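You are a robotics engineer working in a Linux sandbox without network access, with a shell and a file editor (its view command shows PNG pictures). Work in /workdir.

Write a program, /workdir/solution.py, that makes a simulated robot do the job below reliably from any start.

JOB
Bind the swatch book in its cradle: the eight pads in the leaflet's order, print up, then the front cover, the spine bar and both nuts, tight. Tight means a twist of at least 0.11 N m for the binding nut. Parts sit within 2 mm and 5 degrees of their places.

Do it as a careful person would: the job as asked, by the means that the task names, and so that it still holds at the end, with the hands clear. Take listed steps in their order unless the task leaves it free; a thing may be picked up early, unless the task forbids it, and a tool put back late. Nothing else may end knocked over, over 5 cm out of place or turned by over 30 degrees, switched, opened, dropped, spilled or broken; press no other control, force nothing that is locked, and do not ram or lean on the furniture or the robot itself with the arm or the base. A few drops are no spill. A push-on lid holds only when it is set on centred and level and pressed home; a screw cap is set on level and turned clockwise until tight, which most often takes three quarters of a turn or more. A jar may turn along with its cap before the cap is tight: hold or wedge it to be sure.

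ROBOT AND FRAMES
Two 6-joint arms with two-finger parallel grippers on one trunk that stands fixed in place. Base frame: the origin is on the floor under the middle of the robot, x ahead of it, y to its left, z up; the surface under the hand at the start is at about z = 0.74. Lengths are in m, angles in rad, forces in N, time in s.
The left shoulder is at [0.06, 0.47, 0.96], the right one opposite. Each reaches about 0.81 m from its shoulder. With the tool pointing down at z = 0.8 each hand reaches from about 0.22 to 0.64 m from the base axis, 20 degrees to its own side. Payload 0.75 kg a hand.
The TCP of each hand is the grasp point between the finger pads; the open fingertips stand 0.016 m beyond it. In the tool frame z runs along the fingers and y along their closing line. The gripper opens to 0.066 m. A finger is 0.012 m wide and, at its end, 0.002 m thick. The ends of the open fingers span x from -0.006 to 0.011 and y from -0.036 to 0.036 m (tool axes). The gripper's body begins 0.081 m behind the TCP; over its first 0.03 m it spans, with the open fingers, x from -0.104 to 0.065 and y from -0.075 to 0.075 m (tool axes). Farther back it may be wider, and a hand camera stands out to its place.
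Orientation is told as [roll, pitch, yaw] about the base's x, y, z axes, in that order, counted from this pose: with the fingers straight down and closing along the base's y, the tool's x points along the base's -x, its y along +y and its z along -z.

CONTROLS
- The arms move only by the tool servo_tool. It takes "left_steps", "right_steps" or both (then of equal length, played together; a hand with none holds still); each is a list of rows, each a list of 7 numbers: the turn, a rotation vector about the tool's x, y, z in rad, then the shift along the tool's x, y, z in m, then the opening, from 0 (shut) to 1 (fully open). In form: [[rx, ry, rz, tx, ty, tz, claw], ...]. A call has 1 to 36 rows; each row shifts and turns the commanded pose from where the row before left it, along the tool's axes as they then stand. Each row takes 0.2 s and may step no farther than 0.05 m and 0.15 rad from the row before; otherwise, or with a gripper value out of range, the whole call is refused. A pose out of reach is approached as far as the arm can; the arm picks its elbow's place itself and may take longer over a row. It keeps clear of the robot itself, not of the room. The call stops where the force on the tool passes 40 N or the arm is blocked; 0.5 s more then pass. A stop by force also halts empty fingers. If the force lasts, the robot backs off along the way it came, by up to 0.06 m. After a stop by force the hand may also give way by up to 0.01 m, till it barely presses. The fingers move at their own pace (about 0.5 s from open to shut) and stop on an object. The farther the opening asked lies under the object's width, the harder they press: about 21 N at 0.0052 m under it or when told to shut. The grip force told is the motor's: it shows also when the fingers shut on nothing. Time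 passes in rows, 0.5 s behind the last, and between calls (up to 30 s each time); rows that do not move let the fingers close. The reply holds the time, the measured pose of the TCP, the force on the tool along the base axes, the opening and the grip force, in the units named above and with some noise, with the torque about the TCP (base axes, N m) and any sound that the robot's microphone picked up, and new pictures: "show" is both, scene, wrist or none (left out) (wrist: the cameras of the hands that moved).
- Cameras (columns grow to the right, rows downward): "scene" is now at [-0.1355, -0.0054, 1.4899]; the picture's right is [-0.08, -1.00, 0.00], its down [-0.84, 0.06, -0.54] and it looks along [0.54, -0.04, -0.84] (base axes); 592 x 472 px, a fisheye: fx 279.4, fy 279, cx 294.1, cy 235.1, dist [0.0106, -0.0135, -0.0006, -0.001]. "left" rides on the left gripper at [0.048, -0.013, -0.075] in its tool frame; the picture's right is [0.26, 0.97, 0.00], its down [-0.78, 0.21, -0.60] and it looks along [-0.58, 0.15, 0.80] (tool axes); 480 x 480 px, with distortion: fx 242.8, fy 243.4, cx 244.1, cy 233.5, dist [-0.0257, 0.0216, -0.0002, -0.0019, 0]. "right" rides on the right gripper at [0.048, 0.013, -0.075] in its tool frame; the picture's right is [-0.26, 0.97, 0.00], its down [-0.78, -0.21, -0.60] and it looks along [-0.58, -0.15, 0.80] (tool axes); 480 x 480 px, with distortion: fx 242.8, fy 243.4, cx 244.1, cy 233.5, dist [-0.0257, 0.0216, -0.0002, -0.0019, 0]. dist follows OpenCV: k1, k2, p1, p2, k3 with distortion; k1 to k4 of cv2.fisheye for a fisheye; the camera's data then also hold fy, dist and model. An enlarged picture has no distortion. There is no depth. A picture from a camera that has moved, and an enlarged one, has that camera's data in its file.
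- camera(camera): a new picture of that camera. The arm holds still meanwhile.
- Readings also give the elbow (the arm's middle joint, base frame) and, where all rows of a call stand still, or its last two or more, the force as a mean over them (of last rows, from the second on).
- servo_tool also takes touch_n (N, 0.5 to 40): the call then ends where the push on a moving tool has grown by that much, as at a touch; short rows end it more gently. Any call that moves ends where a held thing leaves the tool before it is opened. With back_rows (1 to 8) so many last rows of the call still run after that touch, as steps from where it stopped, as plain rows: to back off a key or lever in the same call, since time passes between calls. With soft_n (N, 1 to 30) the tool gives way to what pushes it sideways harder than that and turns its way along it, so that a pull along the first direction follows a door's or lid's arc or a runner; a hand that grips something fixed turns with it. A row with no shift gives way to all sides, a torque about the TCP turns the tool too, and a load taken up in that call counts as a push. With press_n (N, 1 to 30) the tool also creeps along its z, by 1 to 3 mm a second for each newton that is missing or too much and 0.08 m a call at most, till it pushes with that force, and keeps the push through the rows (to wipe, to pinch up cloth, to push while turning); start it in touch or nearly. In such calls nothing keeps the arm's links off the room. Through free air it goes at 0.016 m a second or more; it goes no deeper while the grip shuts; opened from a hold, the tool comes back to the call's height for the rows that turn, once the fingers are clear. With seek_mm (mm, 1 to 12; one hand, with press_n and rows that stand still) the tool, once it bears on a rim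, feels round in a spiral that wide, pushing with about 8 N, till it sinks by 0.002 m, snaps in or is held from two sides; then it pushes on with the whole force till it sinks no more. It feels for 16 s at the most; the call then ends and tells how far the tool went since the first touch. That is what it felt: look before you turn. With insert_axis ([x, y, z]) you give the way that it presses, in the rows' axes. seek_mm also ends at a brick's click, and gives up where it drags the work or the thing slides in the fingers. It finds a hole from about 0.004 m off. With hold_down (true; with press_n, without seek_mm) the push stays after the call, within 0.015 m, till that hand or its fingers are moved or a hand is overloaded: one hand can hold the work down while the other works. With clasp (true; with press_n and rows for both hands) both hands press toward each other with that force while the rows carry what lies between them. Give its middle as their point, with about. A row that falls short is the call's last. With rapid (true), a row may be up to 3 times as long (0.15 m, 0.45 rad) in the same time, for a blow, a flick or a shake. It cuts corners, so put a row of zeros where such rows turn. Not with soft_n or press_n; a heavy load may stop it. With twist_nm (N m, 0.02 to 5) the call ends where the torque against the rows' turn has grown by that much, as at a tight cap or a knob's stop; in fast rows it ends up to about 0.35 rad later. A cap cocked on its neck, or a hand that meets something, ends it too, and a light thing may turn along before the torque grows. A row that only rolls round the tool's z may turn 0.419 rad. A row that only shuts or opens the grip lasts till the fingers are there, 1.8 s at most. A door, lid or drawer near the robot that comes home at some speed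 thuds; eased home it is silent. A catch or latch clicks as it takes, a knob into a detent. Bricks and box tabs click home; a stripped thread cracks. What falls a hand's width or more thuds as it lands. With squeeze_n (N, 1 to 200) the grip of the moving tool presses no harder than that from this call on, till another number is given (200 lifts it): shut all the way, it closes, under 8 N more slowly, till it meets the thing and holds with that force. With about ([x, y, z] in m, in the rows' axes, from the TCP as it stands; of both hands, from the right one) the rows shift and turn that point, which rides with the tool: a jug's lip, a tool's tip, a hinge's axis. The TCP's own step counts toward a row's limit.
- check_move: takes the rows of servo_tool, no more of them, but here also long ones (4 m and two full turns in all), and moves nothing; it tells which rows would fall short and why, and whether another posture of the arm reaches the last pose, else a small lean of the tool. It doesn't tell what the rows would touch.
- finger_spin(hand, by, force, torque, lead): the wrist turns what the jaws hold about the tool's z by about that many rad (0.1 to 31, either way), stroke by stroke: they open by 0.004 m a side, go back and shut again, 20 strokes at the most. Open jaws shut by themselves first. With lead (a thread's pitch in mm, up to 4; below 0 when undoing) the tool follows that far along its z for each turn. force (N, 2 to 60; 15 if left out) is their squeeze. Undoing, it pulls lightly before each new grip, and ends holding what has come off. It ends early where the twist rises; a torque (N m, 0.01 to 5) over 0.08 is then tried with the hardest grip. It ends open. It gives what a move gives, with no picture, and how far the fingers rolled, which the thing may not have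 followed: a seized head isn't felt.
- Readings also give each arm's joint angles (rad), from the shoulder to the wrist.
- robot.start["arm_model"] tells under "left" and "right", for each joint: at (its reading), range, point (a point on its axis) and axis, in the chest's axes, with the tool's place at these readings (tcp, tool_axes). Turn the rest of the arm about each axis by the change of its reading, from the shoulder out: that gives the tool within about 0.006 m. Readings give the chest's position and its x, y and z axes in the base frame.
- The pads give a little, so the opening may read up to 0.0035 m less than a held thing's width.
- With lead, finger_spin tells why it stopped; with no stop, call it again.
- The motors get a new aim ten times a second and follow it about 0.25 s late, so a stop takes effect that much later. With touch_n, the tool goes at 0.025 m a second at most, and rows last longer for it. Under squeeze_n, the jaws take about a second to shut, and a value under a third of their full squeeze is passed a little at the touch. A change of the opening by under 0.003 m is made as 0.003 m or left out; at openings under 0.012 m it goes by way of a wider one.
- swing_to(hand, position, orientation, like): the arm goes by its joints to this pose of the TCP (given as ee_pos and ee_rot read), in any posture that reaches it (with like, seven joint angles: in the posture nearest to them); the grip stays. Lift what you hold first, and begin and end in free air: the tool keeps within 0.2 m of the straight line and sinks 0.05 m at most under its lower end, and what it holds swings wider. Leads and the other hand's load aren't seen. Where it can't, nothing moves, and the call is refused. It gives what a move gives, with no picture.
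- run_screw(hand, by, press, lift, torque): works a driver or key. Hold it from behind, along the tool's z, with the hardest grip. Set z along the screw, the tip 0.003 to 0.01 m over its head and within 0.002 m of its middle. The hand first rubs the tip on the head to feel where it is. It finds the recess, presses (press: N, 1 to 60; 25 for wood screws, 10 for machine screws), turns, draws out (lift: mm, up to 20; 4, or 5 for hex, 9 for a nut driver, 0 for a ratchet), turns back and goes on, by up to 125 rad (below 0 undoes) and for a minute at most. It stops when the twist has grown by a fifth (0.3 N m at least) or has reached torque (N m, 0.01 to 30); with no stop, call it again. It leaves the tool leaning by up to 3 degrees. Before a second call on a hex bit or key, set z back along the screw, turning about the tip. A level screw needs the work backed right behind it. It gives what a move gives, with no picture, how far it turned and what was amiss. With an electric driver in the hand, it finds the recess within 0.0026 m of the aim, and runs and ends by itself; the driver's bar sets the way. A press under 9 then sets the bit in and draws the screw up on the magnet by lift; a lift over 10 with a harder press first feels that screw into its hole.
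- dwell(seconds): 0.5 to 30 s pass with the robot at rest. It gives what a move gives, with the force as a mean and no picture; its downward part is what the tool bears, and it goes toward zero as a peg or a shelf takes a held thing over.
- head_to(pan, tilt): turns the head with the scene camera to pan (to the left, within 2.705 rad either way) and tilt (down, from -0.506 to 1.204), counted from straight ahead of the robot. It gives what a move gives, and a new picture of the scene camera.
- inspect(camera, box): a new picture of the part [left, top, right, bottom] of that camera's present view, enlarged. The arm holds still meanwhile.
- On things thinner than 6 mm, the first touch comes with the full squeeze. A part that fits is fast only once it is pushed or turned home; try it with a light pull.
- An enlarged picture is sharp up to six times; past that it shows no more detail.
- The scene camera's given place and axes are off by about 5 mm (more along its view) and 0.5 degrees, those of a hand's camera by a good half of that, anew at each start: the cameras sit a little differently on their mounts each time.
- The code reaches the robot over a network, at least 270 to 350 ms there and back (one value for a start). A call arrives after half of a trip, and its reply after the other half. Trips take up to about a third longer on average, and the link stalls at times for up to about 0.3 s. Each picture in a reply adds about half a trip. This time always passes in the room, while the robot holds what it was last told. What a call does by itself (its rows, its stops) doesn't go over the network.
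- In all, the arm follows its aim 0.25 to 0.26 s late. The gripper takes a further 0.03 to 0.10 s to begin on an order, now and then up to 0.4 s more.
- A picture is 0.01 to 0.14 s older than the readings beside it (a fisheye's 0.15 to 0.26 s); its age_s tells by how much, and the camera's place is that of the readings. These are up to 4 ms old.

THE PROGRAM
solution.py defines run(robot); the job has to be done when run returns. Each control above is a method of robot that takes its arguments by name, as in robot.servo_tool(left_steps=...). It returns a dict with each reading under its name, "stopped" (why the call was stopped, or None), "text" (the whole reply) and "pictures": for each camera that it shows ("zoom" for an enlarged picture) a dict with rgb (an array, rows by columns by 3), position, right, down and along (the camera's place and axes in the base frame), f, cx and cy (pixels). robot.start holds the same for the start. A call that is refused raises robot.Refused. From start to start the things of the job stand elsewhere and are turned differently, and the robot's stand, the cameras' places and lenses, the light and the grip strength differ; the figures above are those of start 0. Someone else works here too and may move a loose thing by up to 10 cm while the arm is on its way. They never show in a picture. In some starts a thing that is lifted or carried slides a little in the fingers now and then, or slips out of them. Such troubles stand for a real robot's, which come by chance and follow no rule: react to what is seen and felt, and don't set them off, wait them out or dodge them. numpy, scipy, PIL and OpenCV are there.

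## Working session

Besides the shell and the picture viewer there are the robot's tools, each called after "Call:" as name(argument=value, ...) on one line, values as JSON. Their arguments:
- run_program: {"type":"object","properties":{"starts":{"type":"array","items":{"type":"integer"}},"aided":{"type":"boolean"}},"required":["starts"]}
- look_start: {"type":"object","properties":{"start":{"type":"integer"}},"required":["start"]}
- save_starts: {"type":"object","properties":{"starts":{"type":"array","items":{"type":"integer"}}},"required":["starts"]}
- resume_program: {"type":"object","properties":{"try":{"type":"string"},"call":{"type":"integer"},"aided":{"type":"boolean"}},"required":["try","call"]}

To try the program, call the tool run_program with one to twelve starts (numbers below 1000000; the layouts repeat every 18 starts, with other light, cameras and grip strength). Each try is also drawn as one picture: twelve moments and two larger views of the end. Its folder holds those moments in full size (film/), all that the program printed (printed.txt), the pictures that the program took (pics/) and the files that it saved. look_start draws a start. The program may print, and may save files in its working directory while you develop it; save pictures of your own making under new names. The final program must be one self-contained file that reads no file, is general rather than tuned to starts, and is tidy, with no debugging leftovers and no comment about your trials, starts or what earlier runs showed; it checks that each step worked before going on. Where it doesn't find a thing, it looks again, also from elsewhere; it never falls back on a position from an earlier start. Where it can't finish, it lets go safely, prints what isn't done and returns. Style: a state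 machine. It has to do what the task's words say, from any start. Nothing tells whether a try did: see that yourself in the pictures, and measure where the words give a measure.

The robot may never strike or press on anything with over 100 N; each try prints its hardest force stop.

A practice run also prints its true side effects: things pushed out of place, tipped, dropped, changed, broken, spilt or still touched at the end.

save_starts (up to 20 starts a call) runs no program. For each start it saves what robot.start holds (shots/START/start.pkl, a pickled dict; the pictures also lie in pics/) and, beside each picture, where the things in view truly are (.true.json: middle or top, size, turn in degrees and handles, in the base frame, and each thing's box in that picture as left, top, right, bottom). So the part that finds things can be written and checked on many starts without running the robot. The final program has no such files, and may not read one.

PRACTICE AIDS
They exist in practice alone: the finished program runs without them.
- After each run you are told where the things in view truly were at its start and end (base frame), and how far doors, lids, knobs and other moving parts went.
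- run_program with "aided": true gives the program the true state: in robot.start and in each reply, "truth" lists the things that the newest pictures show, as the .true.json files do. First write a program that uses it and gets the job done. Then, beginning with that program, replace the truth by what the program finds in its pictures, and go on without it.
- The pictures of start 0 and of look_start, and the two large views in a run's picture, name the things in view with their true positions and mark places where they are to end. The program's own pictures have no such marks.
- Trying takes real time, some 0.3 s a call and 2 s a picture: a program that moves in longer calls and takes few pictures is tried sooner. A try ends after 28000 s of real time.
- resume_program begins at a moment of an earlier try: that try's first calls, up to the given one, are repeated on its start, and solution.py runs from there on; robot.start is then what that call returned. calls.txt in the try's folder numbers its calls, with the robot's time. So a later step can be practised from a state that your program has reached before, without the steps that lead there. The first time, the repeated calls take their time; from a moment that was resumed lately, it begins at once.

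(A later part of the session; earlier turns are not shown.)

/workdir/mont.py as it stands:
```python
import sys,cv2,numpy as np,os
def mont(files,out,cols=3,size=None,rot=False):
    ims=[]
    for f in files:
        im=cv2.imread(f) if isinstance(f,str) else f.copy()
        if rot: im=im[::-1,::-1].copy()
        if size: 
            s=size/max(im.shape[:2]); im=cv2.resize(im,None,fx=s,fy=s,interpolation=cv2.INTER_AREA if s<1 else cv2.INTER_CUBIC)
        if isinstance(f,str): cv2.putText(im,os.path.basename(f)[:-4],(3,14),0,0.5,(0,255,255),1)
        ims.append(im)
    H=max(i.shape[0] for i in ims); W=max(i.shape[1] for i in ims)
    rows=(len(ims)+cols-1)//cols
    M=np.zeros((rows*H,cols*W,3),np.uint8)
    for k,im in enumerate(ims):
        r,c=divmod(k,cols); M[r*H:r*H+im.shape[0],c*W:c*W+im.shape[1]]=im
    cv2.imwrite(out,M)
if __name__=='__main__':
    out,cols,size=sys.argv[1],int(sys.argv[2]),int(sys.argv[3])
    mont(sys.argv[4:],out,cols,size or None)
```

```bash
cd /workdir; cat src/e_find.py
```

```text
# ---------------------------------------------------------------- finding the parts from the head

TABLE_Z, RAIL_Z, BACK_Z = 0.74, 0.758, 0.765


class Plan:
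    """The table as from straight above, put together from several views; rows run along x, columns along y."""

    def __init__(self, views, z, low, high, cell):
        self.low, self.cell, self.z = np.array(low), cell, z
        x, y = np.meshgrid(np.arange(low[0], high[0], cell), np.arange(low[1], high[1], cell), indexing="ij")
        points = np.stack([x, y, np.full_like(x, z)], -1)
        total, weight = np.zeros(x.shape + (3,), np.float32), np.zeros(x.shape, np.float32)
        for view in views:
            uv = view.project(points)
            w = np.minimum(uv, np.array(view.rgb.shape[1::-1]) - 1 - uv).min(-1).astype(np.float32) * view.shows(uv)
            total += view.colours(uv) * w[..., None]
            weight += w
        self.known = weight > 0
        self.image = total / np.maximum(weight, 1e-6)[..., None]
        seen = self.image[self.known]
        plain = seen[np.ptp(np.log(seen + 10), axis=1) < 0.35]
        self.grey = np.median(plain[plain.sum(1) > np.percentile(plain.sum(1), 30)], axis=0)
        self.image[~self.known] = self.grey

    def point(self, row, column):
        return self.low + self.cell * np.array([row, column])

    def plates(self, shapes, count):
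        """For each shape, the poses at which the picture has the most of its outline."""
        image = np.sqrt(self.image + 8)
        height, width = image.shape[:2]
        side = int(np.hypot(height, width))
        found = [[] for _ in shapes]
        for yaw in np.radians(np.arange(-180, 0, 3.0)):
            c, s = np.cos(yaw), np.sin(yaw)
            A = np.array([[s, c, 0], [c, -s, 0]])
            A[:, 2] = np.array([width, height]) / 2 - A[:, :2] @ [side / 2, side / 2]
            turned = cv2.warpAffine(image, A, (side, side), flags=cv2.INTER_LINEAR | cv2.WARP_INVERSE_MAP, borderMode=cv2.BORDER_REPLICATE)
            inside = cv2.warpAffine(self.known.astype(np.uint8), A, (side, side), flags=cv2.WARP_INVERSE_MAP)
            along, across = cv2.Sobel(turned, -1, 1, 0, scale=0.125), cv2.Sobel(turned, -1, 0, 1, scale=0.125)
            for shape, best in zip(shapes, found):
                a, b = round(shape.length / 2 / self.cell), round(shape.width / 2 / self.cell)
                long = self.edge_strength(across, (a // 2, 1))
                short = self.edge_strength(along, (1, 3 * b // 2))
                score = sum(np.roll(long, (i * b, j * a // 4), (0, 1)) for i in (1, -1) for j in (3, 1, -1, -3)) / 12
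                score = inside * (score + (np.roll(short, a, 1) + np.roll(short, -a, 1)) / 6)
                if shape is BAR:
                    face = cv2.blur(turned, (3 * a // 2, b)) / np.sqrt(self.grey + 8)
                    score *= (face.min(-1) > 0.92) & (np.ptp(face, axis=-1) < 0.15)
                for v, u in zip(*np.nonzero((score > 0.45) & (score == cv2.dilate(score, np.ones((15, 15)))))):
                    column, row = A @ [u, v, 1]
                    best.append((score[v, u], *self.point(row, column), yaw))
        return [self.distinct(best, count) for best in found]

    def tint(self, colour):
        return np.log((colour + 10) / (self.grey + 10))

    def spots(self, count):
        """Small brass-coloured spots."""
        tint = self.tint(self.image)
        brass = np.clip(np.minimum(tint[..., 0], tint[..., 1] + 0.2) - tint[..., 2], 0, 0.7).astype(np.float32)
        score = cv2.GaussianBlur(brass, (0, 0), 0.005 / self.cell) - 2 * cv2.GaussianBlur(brass, (0, 0), 0.025 / self.cell) + 0.1
        peaks = np.nonzero((score > 0.15) & (score == cv2.dilate(score, np.ones((9, 9)))))
        return self.distinct([(score[r, c], *self.point(r, c), 0.0) for r, c in zip(*peaks)], count)

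    def locate(self, view, spread):
        """The camera pose near the view's own at which its colours agree best with the plan's, and how well."""
        def marks(image):
            log = np.log(image + 15)
            return log - 0.7 * log.mean(-1, keepdims=True)

        rows, columns = np.nonzero(self.known[::4, ::4])
        points = np.column_stack([self.low + 4 * self.cell * np.column_stack([rows, columns]), np.full(len(rows), self.z)])
        near = view.shows(view.project(points), -40) & (unit(points - view.pose[:3, 3]) @ view.pose[:3, 2] > 0.6)
        if near.sum() < 100:
            return view.pose, 0.0
        keep = np.flatnonzero(near)[::1 + near.sum() // 1200]
        points = points[keep]
        expected = marks(cv2.GaussianBlur(self.image, (0, 0), 1.5))[4 * rows[keep], 4 * columns[keep]]
        seen = marks(cv2.GaussianBlur(view.image, (0, 0), 3))
        random = np.random.default_rng(0)
        mean, scatter = np.zeros(6), np.diag(np.square(spread))
        for count in [500] + 11 * [120]:
            trials = random.multivariate_normal(mean, scatter, count)
            uv = view.pixels(np.array([apply(inverse(view.pose @ small(x)), points) for x in trials]))
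            w = view.shows(uv)[..., None].astype(np.float32)
            a, b = cv2.remap(seen, uv.astype(np.float32), None, cv2.INTER_NEAREST), expected[None]
            a, b = [w * (m - (w * m).sum(1, keepdims=True) / (w.sum(1, keepdims=True) + 1)) for m in (a, b)]
            score = (a * b).sum((1, 2)) / np.sqrt((a * a).sum((1, 2)) * (b * b).sum((1, 2)) + 1e-6)
            best = trials[np.argsort(0.004 * np.square(trials / spread).sum(1) - score)[:16]]
            scatter = 0.3 * scatter + 0.7 * np.cov(best.T) + 0.2 * np.outer(best.mean(0) - mean, best.mean(0) - mean)
            mean = best.mean(0)
        return view.pose @ small(mean), score.max()

    @staticmethod
    def edge_strength(gradient, window):
        g = cv2.blur(gradient, window)
        g = cv2.dilate(cv2.transform(g * g, np.ones((1, 3))), np.ones((3, 1) if window[1] == 1 else (1, 3)))
        return g / (g + 0.35 ** 2)

    @staticmethod
    def distinct(found, count):
        kept = []
        for _, x, y, yaw in sorted(found, reverse=True):
            if len(kept) < count and all(np.hypot(x - k[0], y - k[1]) > 0.012 for k in kept):
                kept.append((x, y, yaw))
        return kept


COLOURS = {"purple": (0.0, -0.64, 0.05), "blue": (-0.75, -0.14, 0.37), "green": (-0.69, -0.02, -0.52),
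           "yellow": (0.5, 0.45, -0.6), "orange": (0.45, 0.03, -0.7), "red": (0.4, -0.78, -0.62),
           "pink": (0.45, 0.12, 0.33), "white": (0.53, 0.56, 0.58), "black": (-0.65, -0.6, -0.52),
           "steel": (0.23, 0.26, 0.3), "brass": (-0.1, -0.25, -1.0)}
PAD_COLOURS = list(COLOURS)[:8]


def colour_gap(tint, name):
    """How unlike a named colour a tint is; tints are logarithms of a colour over the table's."""
    d = tint - COLOURS[name]
    return np.hypot(np.linalg.norm(d - d.mean()), 0.6 * d.mean())


def sighted(views, shape, M, reach=7):
    """Fits a flat-lying part; gives its pose, a grade from 0 to 1, and its colour."""
    views = [v for v in views if v.shows(v.project(M[:3, 3]), 0)]
    if not views:
        return M, 0.0, np.zeros(3)
    M, fit = fit_part(views, shape, M, ON_TABLE * [0.004, 0.004, 1, 1, 1, 0.04], reach)
    k = int(np.argmax([s.share for s in fit.searches]))
    colour = face_colour(views[k], shape, inverse(views[k].pose) @ M)
    if colour is None:
        return M, 0.0, np.zeros(3)
    marks = fit.support(k, (POST,)) if shape is BACK else fit.support(k, (HOLE,))
    return levelled(M), min(fit.support(k, (RIM,)) + 0.1, marks + 0.35, 1.0), colour


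def find_parts(plan, views):
    """All parts that lie in view, as {name: [pose, ...]} with the likeliest first."""
    plates, bars = plan.plates([PAD, BAR], 18)
    seen = []
    for x, y, yaw in plates:
        M, grade, colour = max((sighted(views, PAD, flat(x, y, RAIL_Z + PAD.thickness, yaw + turn)) for turn in (0, np.pi)),
                               key=lambda s: s[1])
        name = min(PAD_COLOURS + ["black"], key=lambda n: colour_gap(plan.tint(colour), n))
        if colour_gap(plan.tint(colour), name) > 0.45:
            continue
        if name != "black":
            seen.append((name, M, grade))
            continue
        back = max((sighted(views, BACK, flat(x + dx, y, BACK_Z, yaw)) for dx in (-0.004, 0.004)), key=lambda s: s[1])
        if back[1] > 0.7:
            seen.append(("back", *back[:2]))
        else:
            seen.append(("cover", *sighted(views, COVER, flat(*M[:2, 3], RAIL_Z + COVER.thickness, yaw_of(M)))[:2]))
    for x, y, yaw in bars[:8]:
        seen.append(("bar", *sighted(views, BAR, flat(x, y, RAIL_Z + BAR.thickness, yaw))[:2]))
    eye = views[0].pose[:3, 3]
    for x, y, _ in plan.spots(8):
        centre = eye + ([x, y, plan.z] - eye) * (eye[2] - TABLE_Z - 0.007) / (eye[2] - plan.z)
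        M, grade, colour = sighted(views, NUT, flat(*centre[:2], TABLE_Z + NUT.thickness, 0), 5)
        seen.append(("nut", M, grade if colour_gap(plan.tint(colour), "brass") < 0.7 else 0))
    found = {}
    for name, M, grade in sorted(seen, key=lambda s: -s[2]):
        if grade > 0.7 and all(np.linalg.norm((M - N)[:2, 3]) > 0.015 for N in found.get(name, [])):
            found.setdefault(name, []).append(M)
    return found


def read_leaflet(view):
    """The pads' colours as panels 2 to 9 of the leaflet show them and the leaflet's corners in the picture, or None."""
    light = cv2.GaussianBlur(view.image.min(-1), (0, 0), 0.8)
    readings = []
    for level in np.percentile(light, 98) * np.arange(0.92, 0.6, -0.04):
        paper = cv2.morphologyEx((light > level).astype(np.uint8), cv2.MORPH_CLOSE, np.ones((5, 5)))
        paper = cv2.drawContours(paper, cv2.findContours(paper, cv2.RETR_EXTERNAL, cv2.CHAIN_APPROX_NONE)[0], -1, 1, -1)
        outlines = cv2.findContours(cv2.morphologyEx(paper, cv2.MORPH_OPEN, np.ones((31, 31))), cv2.RETR_EXTERNAL, cv2.CHAIN_APPROX_NONE)[0]
        if not outlines:
            continue
        outline = max(outlines, key=cv2.contourArea)[:, 0]
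        corners = np.float32([outline[np.argmax(outline @ way)] for way in ((-1, -1), (1, -1), (1, 1), (-1, 1))])
        if cv2.contourArea(corners) < 0.05 * light.size:
            continue
        sheet = cv2.warpPerspective(view.image, cv2.getPerspectiveTransform(corners, np.float32([[0, 0], [500, 0], [500, 400], [0, 400]])), (500, 400))
        white = np.percentile(sheet.reshape(-1, 3), 75, axis=0)
        tints = []
        for panel in range(1, 9):
            u, v = 58 + 96 * (panel % 5), 99 + 114 * (panel // 5)
            tints.append(np.log((np.median(sheet[v - 4:v + 5, u - 18:u + 19], axis=(0, 1)) + 10) / (white + 10)) + 0.5)
        gaps = np.array([[colour_gap(tint, name) for name in PAD_COLOURS] for tint in tints])
        panels, colours = linear_sum_assignment(gaps)
        readings.append((gaps[panels, colours].max(), [PAD_COLOURS[k] for k in colours], corners))
    best = min(readings, key=lambda r: r[0], default=None)
    return best[1:] if best and best[0] < 0.4 else None


class Head:
    """The scene camera. Its axes, levelled on the pads, are the table's axes for everything else."""

    AIMS = [(-0.1, 0.8), (0.1, 0.7), (-0.3, 0.9)]

    def __init__(self, robot):
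        self.robot, self.error, self.turns, self.leaflet = robot, np.eye(4), 0, None

    def turn(self):
        """Takes the next of its aims."""
        pan, tilt = self.AIMS[self.turns % len(self.AIMS)]
        self.turns += 1
        self.whole = View(self.robot.head_to(pan=pan, tilt=tilt)["pictures"]["scene"])

    def zoom(self, point, half):
        size = np.array(self.whole.rgb.shape[1::-1])
        u, v = np.clip(self.whole.project(np.array(point, float)), half, size - half).astype(int).tolist()
        view = View(self.robot.inspect(camera="scene", box=[u - half, v - half, u + half, v + half])["pictures"]["zoom"])
        view.pose = self.whole.pose @ self.error @ inverse(self.whole.pose) @ view.pose
        if self.leaflet is not None:
            view.cover(self.leaflet @ view.pose[:3, :3], 3)
        return view

    def read_order(self):
        view = self.zoom([0.8, 0.02, 0.87], 100)
        reading = read_leaflet(view)
        if reading:
            self.leaflet = view.rays(reading[1])
            return reading[0]
        return None

    def survey(self):
        self.views = [self.zoom([0.49, y, 0.76], 70) for y in (0.24, -0.07, -0.38)]
        return self.find()

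    def find(self):
        self.plan = Plan(self.views, 0.762, (0.22, -0.6), (0.82, 0.5), 0.002)
        return find_parts(self.plan, self.views)

    def level(self, pads):
        """Corrects the camera's height and tilt so that pads on their rails come out at their true size."""
        eye = self.views[0].pose[:3, 3].copy()
        H, g = np.diag(1 / np.square([0.008, 0.01, 0.01])), np.zeros(3)
        for M in pads:
            N, _ = fit_part([v for v in self.views if v.shows(v.project(M[:3, 3]), 30)], PAD, M, np.array([0.03] * 3 + [0.01, 0.01, 0.04]), 4)
            lever = np.array([1, N[1, 3] - eye[1], eye[0] - N[0, 3]]) / 0.001
            H += np.outer(lever, lever)
            g += lever * (M[2, 3] - N[2, 3]) / 0.001
        x = np.linalg.solve(H, g)
        change = shift(eye) @ small([0, 0, x[0], x[1], x[2], 0]) @ shift(-eye)
        self.error = inverse(self.whole.pose) @ change @ self.whole.pose @ self.error
        self.leaflet = self.leaflet @ change[:3, :3].T
        for view in self.views:
            view.pose = change @ view.pose
```

```bash
cd /workdir; cat src/g_job.py devhooks.py dev.py e8.py
```

```text
# ---------------------------------------------------------------- the job

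def shape_of(name):
    return {"cover": COVER, "bar": BAR, "back": BACK, "nut": NUT}.get(name, PAD)


class Binder:
    """The state machine. Each state does one step, checks it and returns the next state."""

    def __init__(self, robot):
        self.robot = robot
        self.arms = [Arm(robot, "left"), Arm(robot, "right")]
        self.head = Head(robot)
        self.parts, self.todo, self.stacked = {}, [], 0.0
        self.books = {}
        self.arm = self.held = None

    # -- getting ready

    def survey(self):
        for arm in self.arms:
            arm.park()
        self.head.turn()
        order = self.head.read_order()
        if order is None:
            raise Trouble("the leaflet can't be read")
        found = self.head.survey()
        missing = [name for name in order + ["cover", "bar", "back"] if name not in found]
        if missing:
            raise Trouble("not found: " + ", ".join(missing))
        for _ in range(2):
            self.head.level([found[name][0] for name in order])
            found = self.head.find()
        self.parts = {name: poses[0] for name, poses in found.items() if name != "nut"}
        self.todo = order + ["cover", "bar"]
        return self.calibrate

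    def sight(self, arm):
        """Finds a hand's camera from the parts in its picture, and refits the arm's errors."""
        view = arm.look()
        guesses = [view.pose, self.head.plan.locate(view, np.repeat([0.012, 0.045], 3) * (0.5 if arm.sightings else 1))[0]]
        best = 0, None, None
        for guess in guesses[::-1]:
            view.pose = guess
            names = [name for name, M in self.parts.items() if name != "back" and 0.03 < (inverse(view.pose) @ M)[2, 3] < 0.35
                     and view.shows(view.project(apply(M, shape_of(name).face))).mean() > 0.4]
            for reach in (18, 8) if names else ():
                fit = Fit([(view, shape_of(name), lambda x, M=self.parts[name]: inverse(view.pose @ small(x)) @ M) for name in names],
                          np.repeat([0.015, 0.08], 3), reach)
                view.pose = view.pose @ small(fit.x)
            support = [fit.support(k, (RIM,)) for k in range(len(names))]
            if sum(support) > best[0] and np.median(support) > 0.6:
                best = sum(support), view.pose, fit.information
        note("sight", arm.hand, best[0], None if best[1] is None else gap(arm.tool @ arm.mount, best[1]) * 1e3)  #DEV
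        if best[1] is not None:
            arm.sightings.append((arm.q.copy(), *best[1:]))
            arm.refit()

    def calibrate(self):
        for arm in self.arms:
            own = sorted((M[:3, 3] for name, M in self.parts.items() if shape_of(name) is PAD), key=lambda p: arm.inward * p[1])[:4]
            near, far = min(own, key=lambda p: p[0]), max(own, key=lambda p: p[0])
            middle, book = self.parts["bar"][:3, 3], self.parts["back"][:3, 3]
            looks = [((near + far) / 2, 0.13, 0.0, 0.6), (near, 0.1, 0.4, 0.4), (0.3 * near + 0.7 * far, 0.09, -0.6, 0.7),
                     (middle - [0.02, 0.04 * arm.inward, 0], 0.1, 0.0, 0.65), ((book + middle) / 2 - 0.08 * arm.inward * EY, 0.12, -0.5, 0.8),
                     ((near + far) / 2, 0.1, -1.2, 0.6)]
            for point, height, turn, lean in looks:
                arm.travel(frame(leaning(arm.inward * (np.pi / 2 + turn), lean), point + height * EZ))
                if not arm.sightings and not arm.measure_mount():
                    raise Trouble(f"the {arm.hand} camera doesn't show the fingers")
                self.sight(arm)
            if len(arm.sightings) < 4:
                raise Trouble(f"the {arm.hand} camera doesn't show the parts")
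            note(arm.hand, "errors", arm.errors * 1e3)  #DEV
            self.measure_book(arm)
            arm.park()
        return self.choose

    def seat(self, shape, height, book=None):
        """A part's pose on the posts with its underside at a height over the back cover."""
        return (self.parts["back"] if book is None else book) @ shift(0, POST_Y - shape.hole_y, height + shape.thickness)

    def measure_book(self, arm):
        """Finds the posts as this arm sees them from where it will work."""
        cost, grasp = best_grasp(arm, PAD, [self.seat(PAD, 0.005), self.seat(PAD, POST_HEIGHT)])
        if grasp is None:
            return
        views = []
        for x, y in ((-0.03, 0.0), (0.0, 0.02)):
            arm.travel(shift(x, -arm.inward * y, 0) @ self.seat(PAD, POST_HEIGHT + 0.02) @ grasp, 0.85)
            views.append(arm.look())
        M, fit = fit_part(views, BACK, self.parts["back"], np.array([0.004, 0.004, 0.002, 0.004, 0.004, 0.01]), 12)
        note("book", arm.hand, gap(self.parts["back"], M) * 1e3, [fit.support(k, (kind,)) for k in (0, 1) for kind in (RIM, POST)])  #DEV
        for v in views: snap("book", v, (BACK, M))  #DEV
        self.books[arm.hand] = levelled(M)

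    # -- plates

    def choose(self):
        if not self.todo:
            return None
        name = self.todo[0]
        shape, M = shape_of(name), self.parts[name]
        plans = [(*best_grasp(arm, shape, [M, self.seat(shape, self.stacked + 0.005), self.seat(shape, POST_HEIGHT)],
                              lambda offset: M[2, 3] - shape.thickness - REST_Z), arm) for arm in self.arms]
        cost, self.grasp, arm = min(plans, key=lambda p: p[0])
        if self.grasp is None:
            raise Trouble(f"{name} is out of reach")
        if self.arm not in (None, arm):
            self.arm.park()
        self.arm = arm
        return self.pick

    def see(self, arm, shape, M, spread, reach, tag):
        """A part's pose by one hand's picture, or None."""
        view = arm.look()
        N, fit = fit_part([view], shape, M, np.array(spread), reach)
        note(tag, gap(M, N) * 1e3, fit.support(0, (RIM,)), fit.support(0, (HOLE,))); snap(tag, view, (shape, N))  #DEV
        return N if fit.support(0, (RIM,)) > 0.65 else None

    def pick(self):
        arm, name = self.arm, self.todo[0]
        shape, M = shape_of(name), self.parts[name]
        arm.claw = min(1.0, (shape.width + 0.016) / arm.FULL_WIDTH)
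        arm.travel(shift(0, 0, 0.025) @ M @ self.grasp)
        M = self.see(arm, shape, M, [0.005, 0.005, 0.002, 0.015, 0.015, 0.04], 16, "above")
        if M is None:
            raise Trouble(f"{name} isn't where it was")
        toe, slack = shift(Fingers.TOE), np.array([0.002, 0.002, 0.0008, 0.02, 0.02, 0.03])
        M = levelled(M)
        arm.glide(shift(0, 0, 0.003) @ M @ self.grasp)
        arm.settle(M @ self.grasp @ toe, toe, slack)
        M = self.see(arm, shape, M, [0.003, 0.003, 0.002, 0.015, 0.015, 0.02], 8, "down")
        if M is None:
            raise Trouble(f"{name} isn't where it was")
        arm.settle(levelled(M) @ self.grasp @ toe, toe, slack * 1.2)
        note("at grasp", gap(M @ self.grasp, arm.tool) * 1e3)  #DEV
        self.held = inverse(arm.tool) @ M
        arm.fingers(0.0, 6, squeeze_n=14)
        note("width", arm.width, arm.grip)  #DEV
        if abs(arm.width - shape.width) > 0.005:
            raise Trouble(f"{name} isn't in the fingers")
        arm.glide(shift(0, 0, 0.02) @ arm.tool)
        self.see_held(shape, 16)
        return self.thread

    def see_held(self, shape, reach=8):
        arm = self.arm
        M = self.see(arm, shape, arm.tool @ self.held, [0.003, 0.003, 0.003, 0.05, 0.05, 0.03], reach, "held")
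        if M is None:
            raise Trouble("the part has left the fingers")
        self.held = inverse(arm.tool) @ M

    def thread(self):
        arm, shape = self.arm, shape_of(self.todo[0])
        book = self.books[arm.hand]
        holes = shift(0, shape.hole_y, -shape.thickness)
        slack = np.array([0.0005, 0.0005, 0.0012, 0.02, 0.02, 0.006])

        def over(height):
            return self.seat(shape, height, book) @ holes

        arm.travel(self.seat(shape, POST_HEIGHT + 0.012, book) @ inverse(self.held), 0.87)
        self.see_held(shape)
        n = _log[1]  #DEV
        arm.settle(over(POST_HEIGHT + 0.003), self.held @ holes, slack)
        note("hover", _log[1] - n, arm.off_by(over(POST_HEIGHT + 0.003), self.held @ holes, 1e-3))  #DEV
        snap("hover", arm.look(), (shape, arm.tool @ self.held), (BACK, book))  #DEV
        arm.nudge(over(POST_HEIGHT - 0.006), self.held @ holes, slack)
        note("in", arm.off_by(over(POST_HEIGHT - 0.006), self.held @ holes, 1e-3))  #DEV
        self.see_held(shape)
        toes = apply(inverse(self.held), [Fingers(arm.width).corners(Fingers.TOE, side) for side in (1, -1)])
        low = max(self.stacked, 0.006) + max(0.0, -shape.thickness - toes[:, 2].min()) + 0.0015
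        for height in np.linspace(POST_HEIGHT - 0.006, low, 1 + int(np.ceil((POST_HEIGHT - 0.006 - low) / 0.012)))[1:]:
            arm.nudge(over(height), self.held @ holes, slack)
            note("down", height, arm.off_by(over(height), self.held @ holes, 1e-3))  #DEV
        arm.fingers(min(1.0, (shape.width + 0.012) / arm.FULL_WIDTH))
        arm.glide(shift(0, 0, BACK_Z + POST_HEIGHT + 0.03 - arm.tool[2, 3]) @ arm.tool)
        M = self.see(arm, shape, self.seat(shape, self.stacked, book), [0.003, 0.003, 0.003, 0.03, 0.03, 0.03], 10, "laid")
        if M is None:
            raise Trouble("the part doesn't lie on the book")
        self.stacked += shape.thickness
        del self.parts[self.todo.pop(0)]
        return self.choose

    def run(self, state=None):
        state = state or self.survey
        while state:
            checkpoint(self, state)  #DEV
            state = state()


import pickle, os, time as _time
np.set_printoptions(precision=2, suppress=True, linewidth=200)
_log = [None, 0, 0]
def note(*a):
    if _log[0] is None: _log[0] = open('log.txt', 'w')
    print('%4d' % _log[1], *[('%.4g' % x if isinstance(x, (float, np.floating)) else x) for x in a], file=_log[0], flush=True)
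def keep(tag, rgb):
    os.makedirs('dev', exist_ok=True); _log[2] += 1
    cv2.imwrite('dev/%04d_%03d_%s.jpg' % (_log[1], _log[2] % 1000, tag), np.clip(rgb, 0, 255).astype(np.uint8)[..., ::-1], [cv2.IMWRITE_JPEG_QUALITY, 93])
def snap(tag, view, *items):
    im = cv2.resize(view.rgb, None, fx=2, fy=2, interpolation=cv2.INTER_CUBIC)
    for shape, W in items:
        M = inverse(view.pose) @ W; P, _, _, k = shape.edges(inverse(M)[:3, 3]); X = apply(M, P)
        for p, kk, z in zip(view.pixels(X), k, X[:, 2]):
            if z > 0.02 and np.abs(p).max() < 2000: cv2.circle(im, tuple(int(v) for v in np.round(((p + .5) * 2 - .5) * 8)), 7, [(0, 255, 0), (0, 128, 255), (255, 0, 0), (255, 0, 255), (0, 255, 255)][kk], -1, cv2.LINE_AA, 3)
    keep(tag, im)
class Spy:
    def __init__(s, robot): s.__dict__['r'] = robot
    def __getattr__(s, n):
        a = getattr(s.r, n)
        if n in ('start', 'Refused'): return a
        def f(**k):
            _log[1] += 1
            r = a(**k); s.__dict__['last'] = r
            if r.get('stopped'): note('STOPPED', n, r['stopped'])
            if 'truth' in r: s.__dict__['truth'] = r['truth']
            for line in r.get('text', '').splitlines():
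                if 'sound' in line.lower() or 'hear' in line.lower(): note('SOUND', line)
            return r
        return f
import io
class _P(pickle.Pickler):
    def persistent_id(s, o):
        if isinstance(o, Spy): return 'robot'
        if isinstance(o, type) and o.__module__ == Arm.__module__: return 'g:' + o.__name__
        for n in ('PAD', 'COVER', 'BAR', 'BACK', 'NUT'):
            if o is globals()[n]: return 'g:' + n
def _plain(o):
    if isinstance(o, Spy): return ('#robot',)
    for n in ('PAD', 'COVER', 'BAR', 'BACK', 'NUT'):
        if o is globals()[n]: return ('#global', n)
    if isinstance(o, dict): return {k: _plain(v) for k, v in o.items()}
    if isinstance(o, list): return [_plain(v) for v in o]
    if type(o).__name__ in ('Arm', 'Chain', 'Head', 'View', 'Plan'): return ('#obj', type(o).__name__, id(o), {k: _plain(v) for k, v in vars(o).items() if k not in ('image', 'views', 'plan') or type(o).__name__ == 'Plan'})
    if callable(o): return ('#state', o.__name__)
    return o
def _back(o, robot, memo, binder):
    if isinstance(o, dict): return {k: _back(v, robot, memo, binder) for k, v in o.items()}
    if isinstance(o, list): return [_back(v, robot, memo, binder) for v in o]
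    if isinstance(o, tuple) and o and isinstance(o[0], str):
        if o[0] == '#robot': return robot
        if o[0] == '#global': return globals()[o[1]]
        if o[0] == '#state': return getattr(binder, o[1])
        if o[0] == '#obj':
            if o[2] not in memo:
                c = globals()[o[1]]; memo[o[2]] = c.__new__(c); memo[o[2]].__dict__.update(_back(o[3], robot, memo, binder))
            return memo[o[2]]
    return o
def checkpoint(b, state):
    note('==', state.__name__, b.todo[:1], 't=%.0f' % getattr(b.robot, 'last', {}).get('time', 0) if 'last' in vars(b.robot) else '')
    os.makedirs('dev', exist_ok=True); d = _plain(vars(b))
    if isinstance(d['head'][3].get('whole'), tuple): d['head'][3]['whole'][3]['rgb'] = np.zeros(b.head.whole.rgb.shape, bool)[..., :1]
    import gzip; pickle.dump((d, state.__name__), gzip.open('dev/%04d.ckpt' % _log[1], 'wb'))
def resumed(robot, run, call):
    import gzip; d, state = pickle.load(gzip.open('/workdir/runs/%s/dev/%04d.ckpt' % (run, call))); _log[1] = call
    b = Binder.__new__(Binder); b.__dict__.update(_back(d, robot, {}, b)); return b, getattr(b, state)
import glob,pickle,time,sys,json
exec(''.join(open(f).read() for f in sorted(glob.glob('/workdir/src/*.py'))))
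from mont import mont
np.set_printoptions(precision=2,suppress=True,linewidth=200)
def note(*a): pass
def keep(*a): pass
def snap(*a): pass
def mkview(d):
    v=View.__new__(View); v.__dict__.update(d); return v
RUNS=['runs/011_start9']+['runs/012_start%d'%s for s in (2,6,11,16,5)]
def draw(view,items,scale=1):
    im=cv2.resize(view.rgb[...,::-1].copy(),None,fx=scale,fy=scale,interpolation=cv2.INTER_CUBIC)
    for shape,M in items:
        P,_,_,k=shape.edges(inverse(M)[:3,3]); X=apply(M,P)
        for p,kk,z in zip(view.pixels(X),k,X[:,2]):
            if z>0.02 and np.abs(p).max()<2000: cv2.circle(im,tuple(int(v) for v in np.round(((p+.5)*scale-.5)*8)),6,[(0,255,0),(255,128,0),(0,0,255),(255,0,255)][kk],-1,cv2.LINE_AA,3)
    return im

def run(robot):
    robot=Spy(robot); arm=Arm(robot,'right'); log=[]
    def raw(tag,rows):
        for r in rows: arm.command=arm.command@small(np.r_[r[3:6],r[:3]])
        arm.play_rows([list(map(float,r))+[1.0] for r in rows]); arm.aim=arm.chain.solve(arm.command); log.append((tag,arm.command.copy(),arm.q.copy(),robot.last['time']))
    arm.travel(frame(leaning(np.pi/2,0.52),[.518,-.04,.9]))
    raw('z',[[0,0,0,0,0,.002]]*4)
    for i in range(24): raw('z.2',[[0,0,0,0,0,.0002]])
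    for i in range(14): raw('z1',[[0,0,0,0,0,.001]])
    for i in range(10): raw('z1s',[[0,0,0,0,0,.0002]]*5)
    raw('r',[[0,0,.01,0,0,0]]*2)
    for i in range(14): raw('r1',[[0,0,.001,0,0,0]])
    for j in range(6):
        for sg in (1,-1):
            for i in range(8):
                arm.send([arm.aim+sg*(.003 if j in(1,2) else .0015)*np.eye(6)[j]],0.012); log.append(('j%d'%j,arm.command.copy(),arm.q.copy(),robot.last['time']))
    pickle.dump((log,vars(arm.chain)),open('data.pkl','wb'))
```

```bash
cd /workdir; ls runs; ls runs/017*; cat an10.py; cat runs/015_start9/log.txt | tail -70
```

```text
002_start1
003_start0
004_start0
005_start0
005_start11
005_start9
006_start9
007_start9
008_start9
009_start9
010_start9
011_start9
012_start11
012_start16
012_start2
012_start3
012_start5
012_start6
013_start1
013_start15
013_start3
013_start4
014_start9
015_start9
016_start9
017_start9
calls.txt
data.pkl
film
film.png
pics
printed.txt
solution.py
import sys,pickle,itertools; exec(open('src/a_geom.py').read())
np.set_printoptions(precision=2,suppress=True,linewidth=200)
st=pickle.load(open('shots/9/start.pkl','rb')); K=Chain(st,'left')
e=np.eye(6)
def seq(f):
    L=pickle.load(open(f,'rb')); S=[]
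    for tag,t,qc,q,qr,P,F,M in L:
        if tag in('dwell','start','swing'): continue
        path=[qc]
        if tag.startswith('kick'): path=[qc+.008*e[1],qc]
        if tag.startswith('k1'): path=[qc-.026*e[1],qc]
        if tag.startswith('k5'): path=[qc-.05*e[5],qc]
        S.append(([K.pose(p*K.sign) for p in path],qc*K.sign,qr*K.sign))
    return L[0][2]*K.sign,S
runs=[seq('runs/008_start9/log.pkl'),seq('runs/009_start9/log.pkl')]
def ik(q,X,tp,tr,w,lam):
    for i in range(40):
        M,P,A=K.links(q); ep=X[:3,3]-M[:3,3]; er=rotvec(X[:3,:3]@M[:3,:3].T)
        if np.linalg.norm(ep)<tp and np.linalg.norm(er)<tr: break
        J=np.vstack([np.cross(A,M[:3,3]-P).T,w*A.T]); q=q+J.T@np.linalg.solve(J@J.T+lam**2*np.eye(6),np.r_[ep,w*er])
    return q
res=[]
for tp,tr,w,lam in itertools.product((.0005,.001,.002),(.005,.01,.02),(.1,.3,1),(.01,.05,.12)):
    Pd=[];Ob=[]
    for q0,S in runs:
        q=q0.copy(); p=[];o=[]
        for Xs,qc,qr in S:
            for X in Xs: q=ik(q,X,tp,tr,w,lam)
            p.append(q-qc); o.append(qr-qc)
        Pd+=list(np.diff(p,axis=0)); Ob+=list(np.diff(o,axis=0))
    Pd=np.array(Pd);Ob=np.array(Ob); cc=np.array([np.corrcoef(Pd[:,j],Ob[:,j])[0,1] for j in range(6)])
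    res.append((round(cc[2:].mean(),2),tp,tr,w,lam,cc,Pd.std(0)*1e3))
for r in sorted(res,key=lambda r:-r[0])[:8]: print(r)
print(Ob.std(0)*1e3)
   0 == survey [] 
   7 == calibrate ['purple'] t=0
  13 sight left 4.875 [  0.27  -2.2    1.62 -23.96  17.87  37.5 ]
  15 sight left 1.988 [ 0.48  0.23  0.56  2.71  0.02 -3.19]
  17 sight left 3.969 [ 0.15  1.21  0.7   9.6   6.77 -0.33]
  19 sight left 4.951 [ 0.55 -1.36 -1.87 -0.84 -6.17  2.2 ]
  21 sight left 5.915 [ 0.08 -1.99  0.11 -8.1   0.05  1.21]
  24 sight left 4 [ 0.86  0.24  0.23 -2.28 -7.66 -0.2 ]
  24 left errors [ -6.23  10.56 -13.73  18.46  35.69   3.09   3.41   1.85   2.14  -4.22   5.3   -0.69  -0.22   0.17   0.34   0.52  -2.99   0.09]
  24 grasp left 0 (0.03, 30, 0)
  30 book left [-0.42  0.35  1.25  2.39 -1.54 -2.61] [0.8552631578947368, 0.39473684210526316, 0.8941176470588236, 0.9310344827586207]
  37 sight right 4.967 [  8.35   7.94  -6.86  43.31 -64.79  60.36]
  39 sight right 1.976 [-1.3   2.16  2.17  7.52  0.44 -2.73]
  41 sight right 3.983 [-1.45 -0.29  0.08 -1.01  1.13  0.02]
  43 sight right 3.66 [ 0.44 -0.35  1.27  2.4  -4.49  3.8 ]
  45 sight right 5.988 [ 0.41  1.25 -1.26  7.45  2.38  4.82]
  49 sight right 5 [-0.01  0.33  0.39 -4.03  5.24  2.09]
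  49 right errors [-19.63  -9.1   17.19  63.96  13.56  25.9    3.44  -1.39   1.86  -3.05  -0.95  -2.08  -0.1   -0.39  -0.31  -1.29   2.74   0.66]
  49 grasp right 0 (0.03, 30, 0)
  54 book right [ 0.68  0.92  1.7  -0.26 -2.05 -4.01] [0.948051948051948, 0.7291666666666666, 0.9659090909090909, 0.8780487804878049]
  55 == choose ['purple'] t=167
  55 grasp left inf None
  55 grasp right 0 (0.03, 30, 0)
  55 == pick ['purple'] t=167
  57 above [-0.6   0.04  0.79  3.05 -0.79 -1.19] 1 1
  63 down [ 0.16  0.35 -0.    0.24 -0.48 -1.57] 1 1
  63 at grasp [  0.32  -1.7    0.5    0.24 -14.65   2.7 ]
  64 width 0.0512 12.5
  66 held [  0.57  -1.3   -1.07 -10.95  -1.56 -15.68] 1 1
  66 == thread ['purple'] t=0
  68 held [ 0.13  0.08  0.07 -4.26  0.49 -0.27] 1 0.9286
  80 hover 12 [-2.12  1.   -0.14 16.75 -4.77  2.66]
  82 in [-3.21  0.57 -4.17  0.06  6.86  6.09]
  83 held [ 0.03  0.01  0.17  1.58  0.59 -0.65] 1 1
  84 down 0.03834 [ -5.35   0.04 -11.83 -14.16  12.76   5.83]
  85 down 0.02869 [  4.04   0.21   6.75  12.18 -18.4   -2.61]
  86 down 0.01903 [  3.58   0.26   3.57  12.18 -19.07  -2.28]
  87 down 0.009373 [  1.03   0.23   1.19   7.5  -11.96   0.88]
  90 laid [-2.31  0.25 -2.26  7.45  7.62 -4.9 ] 0.9649 0.8214
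  90 == choose ['blue'] t=0
  90 grasp left 0 (0.03, 30, 0)
  90 grasp right 4.243 (0.066, 35, 3)
  91 == pick ['blue'] t=219
  93 above [ 0.49 -0.78  1.07  2.31 -5.01 -4.56] 1 1
  97 down [-0.39 -0.22 -1.17  1.89 -4.38  4.3 ] 0.9241 0.8571
  98 at grasp [ -0.06  -1.07  -0.33  -3.25 -10.97   4.03]
  99 width 0.0512 12.7
 101 held [ 0.76  0.83  0.56 -8.04 -2.37 -7.64] 0.9403 0.8571
 101 == thread ['blue'] t=0
 103 held [-0.07 -0.02 -0.13  1.    0.55 -0.17] 0.8507 0.5714
 106 hover 3 [-0.    0.17 -0.55 -1.98 -8.56  2.3 ]
 108 in [-1.61  0.33 -3.45  3.98  8.72  3.31]
 109 held [-0.03  0.03 -0.07 -0.43  4.36  0.2 ] 0.8507 0.5714
 110 down 0.03848 [ -7.08   0.3  -12.75  13.41  16.84  -4.37]
 111 down 0.02896 [ -5.91   0.2  -11.56   5.85   4.48  -5.84]
 112 STOPPED servo_tool stopped in row 1 (left hand): the held thing left the tool; the commanded pose is now the measured one
 112 down 0.01945 [ -1.31  -1.74  -5.41 -16.15  -9.11  -4.67]
 113 down 0.009928 [ -6.62  -2.91 -15.16  -2.55  12.41   0.6 ]
 116 laid [ 1.88 -0.37 -0.23 18.36 -1.99 21.69] 0.2477 0
 116 TROUBLE the part doesn't lie on the book
```

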